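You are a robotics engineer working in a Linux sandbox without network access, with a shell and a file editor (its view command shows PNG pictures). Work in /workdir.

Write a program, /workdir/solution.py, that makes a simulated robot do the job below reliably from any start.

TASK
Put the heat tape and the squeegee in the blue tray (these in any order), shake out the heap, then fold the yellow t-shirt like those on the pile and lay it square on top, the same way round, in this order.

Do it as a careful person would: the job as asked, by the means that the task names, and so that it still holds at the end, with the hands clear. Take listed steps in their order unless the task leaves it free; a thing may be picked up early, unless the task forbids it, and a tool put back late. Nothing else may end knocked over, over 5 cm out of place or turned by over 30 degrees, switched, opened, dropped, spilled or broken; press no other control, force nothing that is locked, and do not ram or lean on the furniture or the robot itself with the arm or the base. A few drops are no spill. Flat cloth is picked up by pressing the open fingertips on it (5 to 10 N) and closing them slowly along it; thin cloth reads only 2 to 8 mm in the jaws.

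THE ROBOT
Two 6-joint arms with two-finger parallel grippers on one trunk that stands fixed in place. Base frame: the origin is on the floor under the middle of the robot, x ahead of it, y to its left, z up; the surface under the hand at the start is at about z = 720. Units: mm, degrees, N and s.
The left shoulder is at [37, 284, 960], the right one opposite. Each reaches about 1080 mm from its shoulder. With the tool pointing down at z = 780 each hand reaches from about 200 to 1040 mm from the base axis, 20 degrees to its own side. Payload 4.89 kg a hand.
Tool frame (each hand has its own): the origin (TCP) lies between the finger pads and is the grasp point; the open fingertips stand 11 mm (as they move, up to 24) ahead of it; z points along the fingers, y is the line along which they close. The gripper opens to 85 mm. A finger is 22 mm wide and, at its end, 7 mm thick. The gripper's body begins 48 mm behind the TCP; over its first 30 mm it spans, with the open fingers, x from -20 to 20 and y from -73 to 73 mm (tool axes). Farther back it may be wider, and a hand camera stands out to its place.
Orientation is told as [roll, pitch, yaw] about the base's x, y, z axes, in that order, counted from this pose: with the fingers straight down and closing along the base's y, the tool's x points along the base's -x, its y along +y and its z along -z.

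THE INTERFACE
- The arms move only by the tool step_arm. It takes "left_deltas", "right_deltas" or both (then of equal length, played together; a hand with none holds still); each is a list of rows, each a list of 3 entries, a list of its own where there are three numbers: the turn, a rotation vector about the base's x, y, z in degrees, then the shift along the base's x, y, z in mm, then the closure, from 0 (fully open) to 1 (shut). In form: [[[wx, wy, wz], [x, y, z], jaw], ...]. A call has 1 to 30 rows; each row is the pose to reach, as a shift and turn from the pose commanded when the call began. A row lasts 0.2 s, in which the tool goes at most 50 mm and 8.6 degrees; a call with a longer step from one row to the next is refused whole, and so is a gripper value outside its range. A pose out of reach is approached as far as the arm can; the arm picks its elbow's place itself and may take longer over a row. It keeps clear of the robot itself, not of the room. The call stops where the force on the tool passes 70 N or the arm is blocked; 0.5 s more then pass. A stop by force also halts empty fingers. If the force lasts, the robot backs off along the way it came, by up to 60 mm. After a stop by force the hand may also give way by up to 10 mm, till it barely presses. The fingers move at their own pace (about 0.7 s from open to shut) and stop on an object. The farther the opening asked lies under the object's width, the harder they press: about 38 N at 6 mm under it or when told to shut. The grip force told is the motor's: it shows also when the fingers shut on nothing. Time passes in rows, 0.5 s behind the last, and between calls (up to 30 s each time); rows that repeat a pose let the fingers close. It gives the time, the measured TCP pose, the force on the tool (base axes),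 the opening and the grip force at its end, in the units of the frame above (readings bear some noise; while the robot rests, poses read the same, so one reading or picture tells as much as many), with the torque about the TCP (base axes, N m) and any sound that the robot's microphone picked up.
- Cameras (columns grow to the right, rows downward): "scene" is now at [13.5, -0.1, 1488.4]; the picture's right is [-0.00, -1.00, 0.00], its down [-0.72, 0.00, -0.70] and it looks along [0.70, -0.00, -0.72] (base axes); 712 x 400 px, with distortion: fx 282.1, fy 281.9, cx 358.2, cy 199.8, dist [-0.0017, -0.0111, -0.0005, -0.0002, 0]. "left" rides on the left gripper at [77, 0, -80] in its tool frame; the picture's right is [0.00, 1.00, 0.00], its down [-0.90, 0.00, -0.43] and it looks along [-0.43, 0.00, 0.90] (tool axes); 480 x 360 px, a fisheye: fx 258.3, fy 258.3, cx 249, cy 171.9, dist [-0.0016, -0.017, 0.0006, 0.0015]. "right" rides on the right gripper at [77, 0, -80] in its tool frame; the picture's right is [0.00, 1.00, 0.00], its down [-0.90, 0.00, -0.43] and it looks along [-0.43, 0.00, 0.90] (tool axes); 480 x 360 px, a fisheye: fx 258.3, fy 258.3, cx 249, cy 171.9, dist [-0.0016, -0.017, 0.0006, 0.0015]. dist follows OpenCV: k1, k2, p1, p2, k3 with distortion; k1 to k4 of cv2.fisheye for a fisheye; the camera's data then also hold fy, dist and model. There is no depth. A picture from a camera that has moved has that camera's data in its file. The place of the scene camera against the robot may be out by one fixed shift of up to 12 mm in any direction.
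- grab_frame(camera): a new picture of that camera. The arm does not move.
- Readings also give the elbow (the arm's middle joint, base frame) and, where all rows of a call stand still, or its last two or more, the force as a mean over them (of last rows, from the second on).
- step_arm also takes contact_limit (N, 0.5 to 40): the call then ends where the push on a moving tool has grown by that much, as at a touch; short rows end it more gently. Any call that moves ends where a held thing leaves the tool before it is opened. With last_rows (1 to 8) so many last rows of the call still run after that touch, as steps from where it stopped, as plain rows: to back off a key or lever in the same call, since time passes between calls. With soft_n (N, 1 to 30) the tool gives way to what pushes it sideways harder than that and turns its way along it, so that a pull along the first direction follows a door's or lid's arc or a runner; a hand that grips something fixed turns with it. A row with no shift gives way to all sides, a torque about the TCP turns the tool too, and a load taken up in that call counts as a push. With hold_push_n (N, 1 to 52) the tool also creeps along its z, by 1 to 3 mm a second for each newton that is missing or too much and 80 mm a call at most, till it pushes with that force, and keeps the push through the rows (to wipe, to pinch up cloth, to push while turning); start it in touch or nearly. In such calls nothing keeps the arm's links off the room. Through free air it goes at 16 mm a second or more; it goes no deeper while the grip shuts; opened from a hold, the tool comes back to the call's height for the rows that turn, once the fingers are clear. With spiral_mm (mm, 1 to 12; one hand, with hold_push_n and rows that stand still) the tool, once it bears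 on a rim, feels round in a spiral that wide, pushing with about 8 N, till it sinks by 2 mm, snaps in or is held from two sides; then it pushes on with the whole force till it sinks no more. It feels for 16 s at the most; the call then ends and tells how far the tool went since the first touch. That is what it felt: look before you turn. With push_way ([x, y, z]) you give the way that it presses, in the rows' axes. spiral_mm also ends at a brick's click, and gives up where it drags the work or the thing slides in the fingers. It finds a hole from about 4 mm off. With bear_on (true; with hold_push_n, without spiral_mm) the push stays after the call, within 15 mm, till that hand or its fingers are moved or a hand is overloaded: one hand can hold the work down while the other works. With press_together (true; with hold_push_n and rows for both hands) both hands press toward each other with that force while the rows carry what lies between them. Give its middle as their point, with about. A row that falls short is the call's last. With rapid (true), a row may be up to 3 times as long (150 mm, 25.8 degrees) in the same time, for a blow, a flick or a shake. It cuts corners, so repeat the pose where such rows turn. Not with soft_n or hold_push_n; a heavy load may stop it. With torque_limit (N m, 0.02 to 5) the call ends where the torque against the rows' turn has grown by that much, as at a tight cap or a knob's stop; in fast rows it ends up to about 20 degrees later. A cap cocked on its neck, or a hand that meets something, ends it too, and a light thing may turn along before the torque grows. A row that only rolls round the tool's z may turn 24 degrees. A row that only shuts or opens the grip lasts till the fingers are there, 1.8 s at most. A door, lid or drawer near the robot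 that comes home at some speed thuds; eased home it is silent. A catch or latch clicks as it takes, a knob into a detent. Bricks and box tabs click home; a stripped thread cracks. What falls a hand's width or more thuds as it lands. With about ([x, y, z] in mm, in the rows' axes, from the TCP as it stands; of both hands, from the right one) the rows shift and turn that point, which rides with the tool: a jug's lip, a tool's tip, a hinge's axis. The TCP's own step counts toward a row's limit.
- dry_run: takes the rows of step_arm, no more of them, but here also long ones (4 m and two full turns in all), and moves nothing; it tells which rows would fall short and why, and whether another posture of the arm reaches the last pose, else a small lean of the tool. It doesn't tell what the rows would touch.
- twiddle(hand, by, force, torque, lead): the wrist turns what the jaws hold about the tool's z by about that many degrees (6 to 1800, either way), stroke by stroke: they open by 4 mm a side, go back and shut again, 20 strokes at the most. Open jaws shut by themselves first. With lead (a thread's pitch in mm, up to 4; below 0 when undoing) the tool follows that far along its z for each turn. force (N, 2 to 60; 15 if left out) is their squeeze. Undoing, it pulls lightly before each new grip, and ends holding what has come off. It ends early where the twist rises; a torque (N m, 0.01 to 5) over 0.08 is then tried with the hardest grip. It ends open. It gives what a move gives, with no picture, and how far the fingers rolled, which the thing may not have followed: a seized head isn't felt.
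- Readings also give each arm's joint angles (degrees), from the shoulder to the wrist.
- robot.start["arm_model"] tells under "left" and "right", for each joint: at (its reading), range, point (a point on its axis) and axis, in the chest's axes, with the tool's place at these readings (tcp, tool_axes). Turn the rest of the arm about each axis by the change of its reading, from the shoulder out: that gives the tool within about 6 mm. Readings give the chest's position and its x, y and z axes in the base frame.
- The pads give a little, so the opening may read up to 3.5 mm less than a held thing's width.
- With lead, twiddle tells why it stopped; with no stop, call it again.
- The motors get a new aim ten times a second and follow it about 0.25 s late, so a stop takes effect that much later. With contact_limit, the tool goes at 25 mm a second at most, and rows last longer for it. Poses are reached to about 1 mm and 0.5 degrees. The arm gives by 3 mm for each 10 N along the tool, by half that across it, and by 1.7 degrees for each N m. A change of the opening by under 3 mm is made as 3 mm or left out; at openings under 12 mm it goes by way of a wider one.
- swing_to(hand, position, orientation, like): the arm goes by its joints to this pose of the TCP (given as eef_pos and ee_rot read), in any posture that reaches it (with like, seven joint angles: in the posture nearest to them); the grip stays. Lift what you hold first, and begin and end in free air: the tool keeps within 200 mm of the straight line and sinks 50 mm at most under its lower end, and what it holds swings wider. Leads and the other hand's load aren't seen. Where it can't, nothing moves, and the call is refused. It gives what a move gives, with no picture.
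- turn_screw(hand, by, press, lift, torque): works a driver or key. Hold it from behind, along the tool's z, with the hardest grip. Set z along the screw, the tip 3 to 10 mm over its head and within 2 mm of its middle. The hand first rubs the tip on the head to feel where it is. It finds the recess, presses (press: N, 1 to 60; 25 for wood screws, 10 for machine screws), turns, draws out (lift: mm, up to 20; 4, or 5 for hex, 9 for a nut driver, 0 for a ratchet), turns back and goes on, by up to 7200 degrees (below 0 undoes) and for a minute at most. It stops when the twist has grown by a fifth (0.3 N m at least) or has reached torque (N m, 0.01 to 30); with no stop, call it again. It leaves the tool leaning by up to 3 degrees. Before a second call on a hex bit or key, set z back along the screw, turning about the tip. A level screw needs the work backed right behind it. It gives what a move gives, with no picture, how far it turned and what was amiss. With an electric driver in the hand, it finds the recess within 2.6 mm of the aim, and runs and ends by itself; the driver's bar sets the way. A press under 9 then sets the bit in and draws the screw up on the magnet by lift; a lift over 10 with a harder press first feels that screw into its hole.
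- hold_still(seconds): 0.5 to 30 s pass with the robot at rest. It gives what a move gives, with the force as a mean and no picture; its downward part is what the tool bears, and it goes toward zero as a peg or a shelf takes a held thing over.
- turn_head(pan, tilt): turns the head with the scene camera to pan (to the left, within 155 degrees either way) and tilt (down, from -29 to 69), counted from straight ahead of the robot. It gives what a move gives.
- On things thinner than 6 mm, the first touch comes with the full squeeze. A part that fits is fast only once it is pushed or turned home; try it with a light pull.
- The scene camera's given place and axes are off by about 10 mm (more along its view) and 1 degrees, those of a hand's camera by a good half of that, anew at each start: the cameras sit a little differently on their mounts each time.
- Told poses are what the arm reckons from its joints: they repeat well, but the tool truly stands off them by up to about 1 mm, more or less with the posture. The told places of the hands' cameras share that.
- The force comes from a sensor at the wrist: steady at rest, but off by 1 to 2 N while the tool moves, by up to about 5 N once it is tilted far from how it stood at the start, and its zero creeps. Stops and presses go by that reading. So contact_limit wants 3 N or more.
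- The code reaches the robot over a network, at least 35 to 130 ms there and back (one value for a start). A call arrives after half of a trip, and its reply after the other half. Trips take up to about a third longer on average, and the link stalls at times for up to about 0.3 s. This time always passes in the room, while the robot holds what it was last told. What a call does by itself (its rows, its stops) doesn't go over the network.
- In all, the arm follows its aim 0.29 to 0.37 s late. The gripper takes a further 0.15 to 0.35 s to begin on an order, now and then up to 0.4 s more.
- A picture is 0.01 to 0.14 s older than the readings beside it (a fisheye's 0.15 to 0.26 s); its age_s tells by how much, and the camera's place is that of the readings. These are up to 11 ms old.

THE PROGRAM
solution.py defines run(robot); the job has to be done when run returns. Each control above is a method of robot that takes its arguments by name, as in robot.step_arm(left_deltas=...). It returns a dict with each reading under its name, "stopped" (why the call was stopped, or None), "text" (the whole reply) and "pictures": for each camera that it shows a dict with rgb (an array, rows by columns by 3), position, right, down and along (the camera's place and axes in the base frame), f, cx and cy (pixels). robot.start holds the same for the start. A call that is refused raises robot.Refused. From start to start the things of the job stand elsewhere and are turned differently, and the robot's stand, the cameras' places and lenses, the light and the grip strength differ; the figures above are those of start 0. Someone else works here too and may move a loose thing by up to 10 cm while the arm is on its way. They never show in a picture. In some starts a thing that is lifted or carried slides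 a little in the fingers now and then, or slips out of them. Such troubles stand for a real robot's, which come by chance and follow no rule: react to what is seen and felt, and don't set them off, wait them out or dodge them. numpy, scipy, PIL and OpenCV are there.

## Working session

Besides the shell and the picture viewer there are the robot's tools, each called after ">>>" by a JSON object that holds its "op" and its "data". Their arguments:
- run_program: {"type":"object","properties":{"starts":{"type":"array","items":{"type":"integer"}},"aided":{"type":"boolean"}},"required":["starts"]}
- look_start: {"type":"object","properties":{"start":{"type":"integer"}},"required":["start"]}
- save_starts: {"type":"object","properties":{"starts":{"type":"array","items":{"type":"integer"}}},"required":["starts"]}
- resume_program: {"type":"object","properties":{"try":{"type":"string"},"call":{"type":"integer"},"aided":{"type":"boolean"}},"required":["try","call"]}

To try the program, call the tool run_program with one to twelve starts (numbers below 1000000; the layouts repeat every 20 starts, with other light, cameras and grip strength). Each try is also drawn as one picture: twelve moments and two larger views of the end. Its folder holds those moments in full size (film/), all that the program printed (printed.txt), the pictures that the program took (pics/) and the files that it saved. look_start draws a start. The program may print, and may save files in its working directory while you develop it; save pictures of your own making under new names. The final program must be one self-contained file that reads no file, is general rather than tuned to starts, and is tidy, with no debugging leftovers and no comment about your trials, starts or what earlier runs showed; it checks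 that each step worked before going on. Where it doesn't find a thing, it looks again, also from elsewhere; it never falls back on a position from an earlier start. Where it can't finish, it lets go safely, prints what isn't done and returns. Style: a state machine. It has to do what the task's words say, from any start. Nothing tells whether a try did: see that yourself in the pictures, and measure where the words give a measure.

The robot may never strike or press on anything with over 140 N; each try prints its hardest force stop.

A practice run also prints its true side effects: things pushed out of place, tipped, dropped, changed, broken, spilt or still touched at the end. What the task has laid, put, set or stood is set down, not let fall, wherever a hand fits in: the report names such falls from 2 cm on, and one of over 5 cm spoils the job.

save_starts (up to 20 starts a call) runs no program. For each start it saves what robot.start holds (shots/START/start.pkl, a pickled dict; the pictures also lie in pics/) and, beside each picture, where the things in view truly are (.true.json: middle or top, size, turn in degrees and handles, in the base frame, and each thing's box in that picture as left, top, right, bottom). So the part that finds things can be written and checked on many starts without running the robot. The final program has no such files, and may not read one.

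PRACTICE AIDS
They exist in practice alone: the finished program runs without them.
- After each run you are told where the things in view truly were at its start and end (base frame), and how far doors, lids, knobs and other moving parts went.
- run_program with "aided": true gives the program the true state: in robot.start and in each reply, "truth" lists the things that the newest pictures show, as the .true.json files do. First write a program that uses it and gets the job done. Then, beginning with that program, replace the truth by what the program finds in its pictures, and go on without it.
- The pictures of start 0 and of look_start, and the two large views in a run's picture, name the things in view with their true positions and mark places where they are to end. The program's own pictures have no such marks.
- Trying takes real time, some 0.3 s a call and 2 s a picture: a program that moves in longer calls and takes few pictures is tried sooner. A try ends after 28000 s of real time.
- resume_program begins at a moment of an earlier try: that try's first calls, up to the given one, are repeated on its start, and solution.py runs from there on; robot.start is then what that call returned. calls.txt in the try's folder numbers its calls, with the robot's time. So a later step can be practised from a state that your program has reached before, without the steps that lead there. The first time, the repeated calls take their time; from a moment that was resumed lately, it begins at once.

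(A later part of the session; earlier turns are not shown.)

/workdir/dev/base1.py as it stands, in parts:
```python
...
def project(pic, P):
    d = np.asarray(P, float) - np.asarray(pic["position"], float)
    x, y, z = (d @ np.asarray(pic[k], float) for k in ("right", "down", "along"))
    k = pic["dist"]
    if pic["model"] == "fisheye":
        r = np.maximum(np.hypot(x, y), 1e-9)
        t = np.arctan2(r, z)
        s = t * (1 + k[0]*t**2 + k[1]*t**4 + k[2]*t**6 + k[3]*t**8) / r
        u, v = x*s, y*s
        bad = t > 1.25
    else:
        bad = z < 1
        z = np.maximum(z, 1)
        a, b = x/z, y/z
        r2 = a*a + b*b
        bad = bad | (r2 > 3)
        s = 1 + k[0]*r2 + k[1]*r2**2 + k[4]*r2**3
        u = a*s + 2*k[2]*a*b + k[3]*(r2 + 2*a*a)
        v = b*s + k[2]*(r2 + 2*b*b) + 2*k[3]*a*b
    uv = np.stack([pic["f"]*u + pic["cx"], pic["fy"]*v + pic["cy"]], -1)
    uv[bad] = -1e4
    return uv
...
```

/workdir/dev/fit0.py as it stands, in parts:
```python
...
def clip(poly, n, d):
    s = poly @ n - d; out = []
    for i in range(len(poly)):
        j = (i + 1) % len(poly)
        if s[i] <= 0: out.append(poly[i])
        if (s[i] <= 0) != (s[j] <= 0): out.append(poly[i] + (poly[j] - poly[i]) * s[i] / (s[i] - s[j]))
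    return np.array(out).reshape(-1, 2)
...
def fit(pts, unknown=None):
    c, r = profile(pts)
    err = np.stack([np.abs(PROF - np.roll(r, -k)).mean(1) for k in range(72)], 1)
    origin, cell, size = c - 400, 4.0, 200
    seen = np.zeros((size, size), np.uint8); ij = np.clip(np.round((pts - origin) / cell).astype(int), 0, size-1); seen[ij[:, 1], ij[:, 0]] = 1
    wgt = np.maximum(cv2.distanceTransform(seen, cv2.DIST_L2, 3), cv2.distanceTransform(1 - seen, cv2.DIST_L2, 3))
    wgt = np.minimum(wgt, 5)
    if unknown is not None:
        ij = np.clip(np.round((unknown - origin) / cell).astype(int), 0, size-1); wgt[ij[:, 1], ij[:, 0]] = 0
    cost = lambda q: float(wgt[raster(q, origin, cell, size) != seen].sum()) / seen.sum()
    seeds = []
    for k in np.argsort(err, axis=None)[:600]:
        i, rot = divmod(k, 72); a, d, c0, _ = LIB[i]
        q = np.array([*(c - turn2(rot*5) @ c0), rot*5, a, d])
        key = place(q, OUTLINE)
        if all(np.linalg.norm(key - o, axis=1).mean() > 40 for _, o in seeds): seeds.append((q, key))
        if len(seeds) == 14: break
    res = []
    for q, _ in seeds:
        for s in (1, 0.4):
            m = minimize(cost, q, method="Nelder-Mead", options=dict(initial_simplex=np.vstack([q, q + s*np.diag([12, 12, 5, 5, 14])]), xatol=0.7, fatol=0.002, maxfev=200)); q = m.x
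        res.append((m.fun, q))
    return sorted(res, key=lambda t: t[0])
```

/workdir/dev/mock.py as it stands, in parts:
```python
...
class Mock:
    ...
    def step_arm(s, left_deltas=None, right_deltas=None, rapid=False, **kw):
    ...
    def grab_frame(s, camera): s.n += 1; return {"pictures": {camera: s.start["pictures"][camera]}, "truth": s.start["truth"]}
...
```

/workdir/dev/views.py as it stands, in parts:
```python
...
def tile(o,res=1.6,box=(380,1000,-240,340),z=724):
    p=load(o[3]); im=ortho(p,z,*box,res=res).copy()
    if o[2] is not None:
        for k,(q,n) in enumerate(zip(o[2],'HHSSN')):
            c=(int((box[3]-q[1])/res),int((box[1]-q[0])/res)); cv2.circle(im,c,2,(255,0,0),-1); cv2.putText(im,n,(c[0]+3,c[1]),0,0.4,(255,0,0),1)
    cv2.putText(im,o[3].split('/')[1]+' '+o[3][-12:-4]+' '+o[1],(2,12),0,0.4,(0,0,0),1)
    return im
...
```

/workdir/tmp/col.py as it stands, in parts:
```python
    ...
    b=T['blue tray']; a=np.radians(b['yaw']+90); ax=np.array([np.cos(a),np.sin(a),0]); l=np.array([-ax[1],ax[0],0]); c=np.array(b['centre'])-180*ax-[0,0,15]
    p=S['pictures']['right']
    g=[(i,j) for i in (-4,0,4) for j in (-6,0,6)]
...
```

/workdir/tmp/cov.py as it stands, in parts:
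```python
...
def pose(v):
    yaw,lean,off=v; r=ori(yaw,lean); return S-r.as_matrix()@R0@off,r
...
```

```bash
cd /workdir; mkdir -p src; cat > src/a_core.py <<'E'
"""Put the tape and the squeegee in the tray, shake out the t-shirt, fold it and lay it on the pile.

Lengths are in mm, angles in degrees and forces in N, in the robot's base frame.
"""
from collections import namedtuple
from itertools import product

import cv2
import numpy as np
from scipy.optimize import least_squares, minimize
from scipy.spatial.distance import cdist
from scipy.spatial.transform import Rotation

HANDS = ("left", "right")
SIDE = {"left": 1, "right": -1}
OTHER = {"left": "right", "right": "left"}
TABLE = 720.0
OPEN = 85.0

Pose = namedtuple("Pose", "pos rot width")
Leg = namedtuple("Leg", "poses speed rows ramp", defaults=(240.0, 1, False))
SETTLE = Leg({}, rows=2)


class Setback(Exception):
    """A step did not work; the robot has to let go, look again and go on from what it sees."""


# ---------------------------------------------------------------- geometry

def way(angle):
    return np.array([np.cos(np.radians(angle)), np.sin(np.radians(angle))])


def heading(vector):
    return float(np.degrees(np.arctan2(vector[1], vector[0])))


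def length(vector):
    return np.linalg.norm(vector, axis=-1)


def wrap(angle, centre=0.0, period=360.0):
    return (angle - centre + period / 2) % period - period / 2 + centre


def at(xy, z):
    return np.array([xy[0], xy[1], z], float)


def tilt(lean):
    """The turn that makes the fingers point along the horizontal vector lean, by its length in degrees."""
    return Rotation.from_rotvec([lean[1], -lean[0], 0.0], degrees=True)


def aim(yaw, lean=(0.0, 0.0)):
    """A hand whose jaws close along the heading yaw + 90 and whose camera looks along the heading yaw."""
    return tilt(lean) * Rotation.from_euler("z", yaw, degrees=True)


def pointing(rot):
    return rot.apply([0.0, 0.0, -1.0])


def tip_reach(width):
    """How far the fingertips stand ahead of the TCP at this opening."""
    return 11.0 + 0.93 * (np.sqrt(57.15 ** 2 - (width / 2 - 4.9) ** 2) - 43.0)


def tip_of(pose):
    return pose.pos + pointing(pose.rot) * tip_reach(pose.width)


def tip_pose(tip, rot, width=0.0):
    return Pose(tip - pointing(rot) * tip_reach(width), rot, width)


def leaned(poses, leans):
    return {hand: tip_pose(tip_of(pose), tilt(leans[hand]) * pose.rot, pose.width) for hand, pose in poses.items()}


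def bar(centre, span, facing=0.0, lean=(0.0, 0.0)):
    """Both hands shut, side by side across the heading facing, with their cameras outward."""
    return {hand: tip_pose(centre + at(side * span / 2 * way(facing + 90), 0), aim(facing - 90 * side, lean))
            for hand, side in SIDE.items()}


# ---------------------------------------------------------------- arms

def arm_shape(hand, pose):
    """Balls (x, y, z, radius) that cover the arm in this pose, and the reach it has to spare."""
    side, up = SIDE[hand], np.array([0.0, 0.0, 1.0])
    camera, jaws, fingers = pose.rot.apply([[-1.0, 0, 0], [0, 1.0, 0], [0, 0, -1.0]])
    shoulder, flange = np.array([60.0, 420.0 * side, 960.0]), pose.pos - 241.7 * fingers
    swing = heading(flange - shoulder) + side * np.degrees(np.arcsin(133.3 / max(length((flange - shoulder)[:2]), 134.0)))
    out, inward = at(way(swing), 0), at(way(swing - 90 * side), 0)
    link = np.cross(fingers, -side * inward)
    link /= length(link)
    wrist = flange - 99.7 * link
    far, high = (wrist - shoulder) @ out, wrist[2] - shoulder[2]
    spare = 817.0 - np.hypot(far, high)
    chord = 817.0 - max(spare, 0.1)
    rise = np.arctan2(high, far) + np.arccos((425.0 ** 2 + chord ** 2 - 392.2 ** 2) / (850.0 * chord))
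    elbow = shoulder + 425.0 * (np.cos(rise) * out + np.sin(rise) * up)
    palm, spread = pose.pos - 60 * fingers, jaws * (8 + pose.width / 2)
    limbs = [(elbow, elbow + 150 * inward, 60), (elbow, wrist - 126 * inward, 40), (wrist - 148 * inward, wrist, 42),
             (wrist - 20 * link, flange, 42), (flange - 20 * fingers, pose.pos - 95 * fingers, 42),
             (palm - spread, palm + spread, 23), (palm, pose.pos + 12 * fingers, 12 + pose.width / 4),
             (pose.pos - 100 * fingers + 60 * camera, pose.pos - 95 * fingers + 80 * camera, 24)]
    return np.vstack([np.linspace([*a, r], [*b, r], 2 + int(length(b - a) / 25)) for a, b, r in limbs]), spare


def arm_gap(left, right):
    return (cdist(left[:, :3], right[:, :3]) - left[:, 3:] - right[:, 3]).min()


def room_for(frames, across=None):
    """The least lean of each hand with which the arms reach all these poses and keep clear of each other.

    With across, each hand may lean only along the heading given for it. Returns the leans and what is still lacking.
    """
    choices = []
    for hand in frames[0]:
        headings = range(0, 360, 45) if across is None else (across[hand], across[hand] + 180)
        options = []
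        for lean in [np.zeros(2)] + [size * way(angle) for size in (8, 16, 24, 32) for angle in headings]:
            shapes = [arm_shape(hand, leaned({hand: frame[hand]}, {hand: lean})[hand]) for frame in frames]
            options.append((lean, [balls for balls, _ in shapes], max(0.0, 12 - min(spare for _, spare in shapes))))
        choices.append(options)
    best = (np.inf, None, None)
    for pair in sorted(product(*choices), key=lambda pair: sum(lean @ lean + 100 * short for lean, _, short in pair)):
        cost, lack = sum(lean @ lean for lean, _, _ in pair), sum(short for _, _, short in pair)
        if cost + 100 * lack >= best[0]:
            break
        if len(pair) == 2:
            lack += max(0.0, 22 - min(map(arm_gap, pair[0][1], pair[1][1])))
        if cost + 100 * lack < best[0]:
            best = (cost + 100 * lack, dict(zip(frames[0], (lean for lean, _, _ in pair))), lack)
    return best[1:]


def roomy(*frames):
    leans, _ = room_for(frames)
    return [leaned(frame, leans) for frame in frames]


class Arms:
    """Moves the hands through absolute poses and keeps track of the poses last commanded."""

    def __init__(self, robot):
        self.robot = robot
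        self.reading = robot.start
        self.pose = {hand: self.measured(hand, OPEN) for hand in HANDS}

    def measured(self, hand, width):
        rot = Rotation.from_euler("xyz", self.reading[hand + "_ee_rot"], degrees=True)
        return Pose(np.array(self.reading[hand + "_eef_pos"], float), rot, width)

    def force(self, hand):
        return np.array(self.reading[hand + "_force"], float)

    def opening(self, hand):
        return self.reading[hand + "_gripper_width"]

    def move(self, *legs, **options):
        """Plays the legs. Returns whether a contact_limit ended them; any other stop is a setback."""
        rows = self.rows_for(legs, 3 if options.get("rapid") else 1)
        for first in range(0, len(rows), 30):
            stopped = self.play(rows[first:first + 30], options)
            if stopped and "contact_limit" in options:
                return True
            if stopped:
                raise Setback(f"the arms were stopped: {stopped}")
        return False

    def rows_for(self, legs, haste):
        now = {hand: self.pose[hand] for hand in HANDS if any(hand in leg.poses for leg in legs)}
        rows = []
        for leg in legs:
            goal = {**now, **leg.poses}
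            turns = {hand: (goal[hand].rot * now[hand].rot.inv()).as_rotvec(degrees=True) for hand in now}
            count = int(np.ceil(max(leg.rows, *(length(goal[hand].pos - now[hand].pos) / (0.2 * leg.speed) for hand in now),
                                    *(length(turn) / (8.4 * haste) for turn in turns.values()))))
            for part in np.arange(1, count + 1) / count:
                rows.append({hand: Pose(old.pos + part * (goal[hand].pos - old.pos),
                                        Rotation.from_rotvec(part * turns[hand], degrees=True) * old.rot,
                                        old.width + (part if leg.ramp else 1.0) * (goal[hand].width - old.width))
                             for hand, old in now.items()})
            now = goal
        return rows

    def play(self, rows, options):
        deltas = {hand + "_deltas": [[(row[hand].rot * self.pose[hand].rot.inv()).as_rotvec(degrees=True).tolist(),
                                      (row[hand].pos - self.pose[hand].pos).tolist(),
                                      float(np.clip(1 - row[hand].width / OPEN, 0, 1))] for row in rows]
                  for hand in rows[0]}
        self.reading = self.robot.step_arm(**deltas, **options)
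        stopped = self.reading["stopped"]
        for hand, goal in rows[-1].items():
            real = self.measured(hand, goal.width)
            strayed = length(real.pos - goal.pos) > 4 + 0.35 * length(self.force(hand))
            self.pose[hand] = real if stopped or strayed else goal
        return stopped

    def shifted(self, hands, shift=(0, 0, 0), width=None, back=0.0):
        """The present poses, shifted, drawn back along the fingers and with another opening."""
        return {hand: Pose(self.pose[hand].pos + shift - back * pointing(self.pose[hand].rot), self.pose[hand].rot,
                           self.pose[hand].width if width is None else width) for hand in hands}


E
cat > src/b_eyes.py <<'E'
# ---------------------------------------------------------------- seeing

TABLE_COLOUR = np.array([125.0, 160.0, 140.0])
FINGER_ROW = 200


def project(picture, points):
    x, y, z = np.moveaxis((points - picture["position"]) @ picture["axes"].T, -1, 0)
    k = picture["dist"]
    if picture["model"] == "fisheye":
        radius = np.maximum(np.hypot(x, y), 1e-9)
        angle = np.arctan2(radius, z)
        scale = angle * (1 + k[0] * angle ** 2 + k[1] * angle ** 4 + k[2] * angle ** 6 + k[3] * angle ** 8) / radius
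        u, v = x * scale, y * scale
        valid = (angle < 0.95) & (picture["fy"] * v + picture["cy"] < FINGER_ROW)
    else:
        a, b = x / np.maximum(z, 1.0), y / np.maximum(z, 1.0)
        r2 = np.minimum(a * a + b * b, 3.0)
        scale = 1 + k[0] * r2 + k[1] * r2 ** 2 + k[4] * r2 ** 3
        u = a * scale + 2 * k[2] * a * b + k[3] * (r2 + 2 * a * a)
        v = b * scale + k[2] * (r2 + 2 * b * b) + 2 * k[3] * a * b
        valid = r2 < 3.0
    u, v = picture["f"] * u + picture["cx"], picture["fy"] * v + picture["cy"]
    rows, columns = picture["rgb"].shape[:2]
    return u.astype(np.float32), v.astype(np.float32), valid & (u > 1) & (v > 1) & (u < columns - 2) & (v < rows - 2)


def disc(radius):
    return cv2.getStructuringElement(cv2.MORPH_ELLIPSE, (2 * int(radius) + 1,) * 2)


def grown(mask, cells):
    return (cv2.dilate if cells > 0 else cv2.erode)(mask.astype(np.uint8), disc(abs(cells))) > 0


def blobs(mask, least):
    """The connected parts of at least so many cells, holes filled, largest first."""
    outlines, _ = cv2.findContours(mask.astype(np.uint8), cv2.RETR_EXTERNAL, cv2.CHAIN_APPROX_NONE)
    outlines = sorted((o for o in outlines if cv2.contourArea(o) >= least), key=cv2.contourArea, reverse=True)
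    return [cv2.drawContours(np.zeros(mask.shape, np.uint8), [o], 0, 1, -1) > 0 for o in outlines]


class Colours:
    """Sorts white-balanced pixels by the colours of the things in this job."""

    def __init__(self, rgb):
        self.rgb = rgb
        red, green, blue = np.moveaxis(rgb / (rgb.max(-1, keepdims=True) + 1.0), -1, 0)
        lit = rgb.max(-1) > 25
        self.yellowness = (np.minimum(red, green) - blue) * lit * (green > 0.75 * red) * (green < 1.15 * red)
        self.yellow = self.yellowness > 0.35
        self.blue = lit & (blue - red > 0.24) & (blue - green > 0.1)
        self.table = lit & (green - red > 0.1) & (green - red < 0.36) & (green > blue) & (green - blue < 0.25)


class TopView(Colours):
    """Pictures laid out on a level plane; each cell comes from the picture that sees it most steeply."""

    def __init__(self, pictures, z, centre=(730.0, 0.0), half=(400.0, 620.0), cell=2.0):
        self.cell = cell
        self.xy = np.stack(np.meshgrid(*(c + np.arange(-h, h, cell) for c, h in zip(centre, half)), indexing="ij"), -1)
        points = np.dstack([self.xy, np.full(self.xy.shape[:2], z)])
        rgb, steepest = np.zeros(points.shape, np.float32), np.zeros(points.shape[:2])
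        for picture in pictures:
            u, v, valid = project(picture, points)
            steep = valid * (picture["position"][2] - z) / length(points - picture["position"])
            better = steep > steepest
            rgb[better], steepest[better] = cv2.remap(picture["rgb"], u, v, cv2.INTER_LINEAR)[better], steep[better]
        self.seen = steepest > 0
        super().__init__(rgb)

    def stars(self):
        """The middles of the whole blue prints that have yellow all round them."""
        return [self.xy[blob].mean(0) for blob in blobs(self.blue, 900 / self.cell ** 2)
                if self.yellow[grown(blob, 10 / self.cell) & ~grown(blob, 6 / self.cell)].mean() > 0.8]


def nudged(picture, error):
    """The picture with its camera shifted and turned by error, which is given in the camera's own axes."""
    turn = Rotation.from_rotvec(error[3:], degrees=True).as_matrix()
    return {**picture, "position": picture["position"] + error[:3] @ picture["axes"], "axes": turn.T @ picture["axes"]}


class Eyes:
    """Takes white-balanced pictures and corrects the hand cameras for the way they sit on their mounts."""

    def __init__(self, robot):
        self.robot = robot
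        self.error = {camera: np.zeros(6) for camera in robot.start["pictures"]}
        self.gain = {camera: self.balance(picture["rgb"]) for camera, picture in robot.start["pictures"].items()}

    @staticmethod
    def balance(rgb):
        pixels = rgb.reshape(-1, 3).astype(float)
        red, green, blue = pixels.T
        table = (green > 80) & (green > 1.08 * red) & (green > blue) & (blue > 0.9 * red)
        return TABLE_COLOUR / np.median(pixels[table], 0) if table.sum() > 2000 else np.ones(3)

    def look(self, camera):
        raw = self.robot.grab_frame(camera=camera)["pictures"][camera]
        picture = {**raw, "rgb": (raw["rgb"] * self.gain[camera]).astype(np.float32),
                   "position": np.array(raw["position"], float),
                   "axes": np.array([raw["right"], raw["down"], raw["along"]], float)}
        return nudged(picture, self.error[camera])

    def calibrate(self, sightings, guess):
        """Fits the mounts to sightings (hand, picture, point on the ray) of one spot. Returns the spot and the worst miss."""
        def misses(unknown):
            spot, errors = unknown[:3], dict(zip(HANDS, unknown[3:].reshape(2, 6)))
            rows = []
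            for hand, picture, point in sightings:
                true = nudged(picture, errors[hand])
                ray = (picture["axes"] @ (point - picture["position"])) @ true["axes"]
                rows.append(np.cross(spot - true["position"], ray / length(ray)))
            return np.concatenate(rows + [0.7 * unknown[3:] / np.tile(np.repeat([4.0, 0.4], 3), 2)])

        result = least_squares(misses, np.r_[guess, np.zeros(12)])
        worst = length(result.fun[:-12].reshape(-1, 3)).max()
        if worst < 3.0:
            self.error.update(zip(HANDS, result.x[3:].reshape(2, 6)))
        return result.x[:3], worst


Box = namedtuple("Box", "centre facing long wide")


def box_round(points, facing=0.0):
    """The smallest rectangle round the points; its long measure runs along the side nearest to the heading facing."""
    angle = wrap(cv2.minAreaRect(points.astype(np.float32))[2], facing, 90.0)
    axes = np.array([way(angle), way(angle + 90)])
    low, high = (points @ axes.T).min(0), (points @ axes.T).max(0)
    return Box((low + high) / 2 @ axes, angle, *(high - low))


# ---------------------------------------------------------------- the shirt's shape

SHIRT_LENGTH = 442.0
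HALF_OUTLINE = np.array([(10, 0), (0, 50), (45, 135), (126, 240), (205, 176), (192, 150), (SHIRT_LENGTH, 147)], float)
OUTLINE = np.vstack([HALF_OUTLINE, HALF_OUTLINE[:0:-1] * [1, -1]])
MIDDLE = np.array([200.0, 0.0])


class Lie(namedtuple("Lie", "x y facing crease depth")):
    """How the shirt lies: the place of its middle, the heading from collar to hem, and one straight fold.

    Points of the shirt are (down from the collar, sideways). Those more than depth from its middle, along the
    heading crease, are folded over or under.
    """

    def beyond(self, points):
        return (points - MIDDLE) @ way(self.crease) - self.depth

    def place(self, points):
        points = np.asarray(points, float)
        folded = points - MIDDLE - 2 * np.maximum(self.beyond(points), 0)[..., None] * way(self.crease)
        return folded @ np.array([way(self.facing), way(self.facing + 90)]) + (self.x, self.y)

    def parts(self):
        """The outlines of the two sides of the fold, as they lie."""
        over = self.beyond(OUTLINE)
        parts = ([], [])
        for a, b, s, t in zip(OUTLINE, np.roll(OUTLINE, -1, 0), over, np.roll(over, -1)):
            parts[int(s > 0)].append(a)
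            if (s > 0) != (t > 0):
                for part in parts:
                    part.append(a + (b - a) * s / (s - t))
        return [self.place(part) for part in parts if len(part) > 2]

    def bare(self, point, margin):
        """Whether this point of the shirt is at least margin away from the fold and from the other side of it."""
        over = float(self.beyond(np.asarray(point, float)))
        twin = point - 2 * over * way(self.crease)
        return abs(over) > margin and cv2.pointPolygonTest(OUTLINE.astype(np.float32), tuple(twin), True) < -margin

    def drawn(self, origin, cell, size):
        image = np.zeros((size, size), np.uint8)
        for part in self.parts():
            cv2.fillPoly(image, [np.int32((part[:, ::-1] - origin[::-1]) / cell * 16)], 1, shift=4)
        return image


def radii(points):
    """The middle of the points and how far they reach from it, in steps of five degrees."""
    offsets = points - points.mean(0)
    reach = np.zeros(72)
    np.maximum.at(reach, np.floor(np.degrees(np.arctan2(offsets[:, 1], offsets[:, 0])) / 5).astype(int) % 72, length(offsets))
    return points.mean(0), reach


class Matcher:
    """Finds the lie that best explains the shirt's silhouette."""

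    CELL, SIZE, NO_FOLD = 4.0, 200, 400.0

    def __init__(self):
        self.lies = [Lie(0, 0, 0, 0, self.NO_FOLD)]
        self.lies += [Lie(0, 0, 0, crease, depth) for crease in range(0, 360, 6)
                      for depth in np.arange(0, ((OUTLINE - MIDDLE) @ way(crease)).max(), 12)]
        origin = np.full(2, -400.0)
        shapes = [radii(np.argwhere(lie.drawn(origin, 5.0, 160)) * 5.0 + origin) for lie in self.lies]
        self.middles, self.reaches = (np.array(column) for column in zip(*shapes))

    def seeds(self, points, flat):
        middle, reach = radii(points)
        reaches = self.reaches[:1] if flat else self.reaches
        misfit = np.stack([np.abs(reaches - np.roll(reach, -step)).mean(1) for step in range(72)], 1)
        seeds = []
        for index, step in (divmod(rank, 72) for rank in np.argsort(misfit, axis=None)[:600]):
            x, y = middle - self.middles[index] @ np.array([way(5 * step), way(5 * step + 90)])
            lie = self.lies[index]._replace(x=x, y=y, facing=5.0 * step)
            if all(length(lie.place(OUTLINE) - other.place(OUTLINE)).mean() > 40 for other in seeds):
                seeds.append(lie)
            if len(seeds) == (5 if flat else 14):
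                break
        return seeds

    def fit(self, points, hidden, flat=False, seeds=None):
        """Returns the misfit, which is under 0.2 where the lie explains the silhouette well, and the lie."""
        origin = points.mean(0) - self.CELL * self.SIZE / 2

        def cells(xy):
            return tuple(np.clip(np.round((xy - origin) / self.CELL).astype(int), 0, self.SIZE - 1).T)

        seen = np.zeros((self.SIZE, self.SIZE), np.uint8)
        seen[cells(points)] = 1
        weight = np.minimum(sum(cv2.distanceTransform(part, cv2.DIST_L2, 3) for part in (seen, 1 - seen)), 5) / seen.sum()
        weight[cells(hidden)] = 0
        free = 3 if flat else 5
        results = []
        for lie in seeds or self.seeds(points, flat):
            def misfit(values):
                return float(weight[Lie(*values, *lie[free:]).drawn(origin, self.CELL, self.SIZE) != seen].sum())

            values = np.array(lie[:free], float)
            for scale in (1.0, 0.4):
                simplex = np.vstack([values, values + scale * np.diag([12, 12, 5, 5, 14][:free])])
                result = minimize(misfit, values, method="Nelder-Mead",
                                  options={"initial_simplex": simplex, "xatol": 0.7, "fatol": 0.002, "maxfev": 200})
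                values = result.x
            results.append((result.fun, Lie(*values, *lie[free:])))
        return min(results, key=lambda result: result[0])


E
```

```text
(no output)
```

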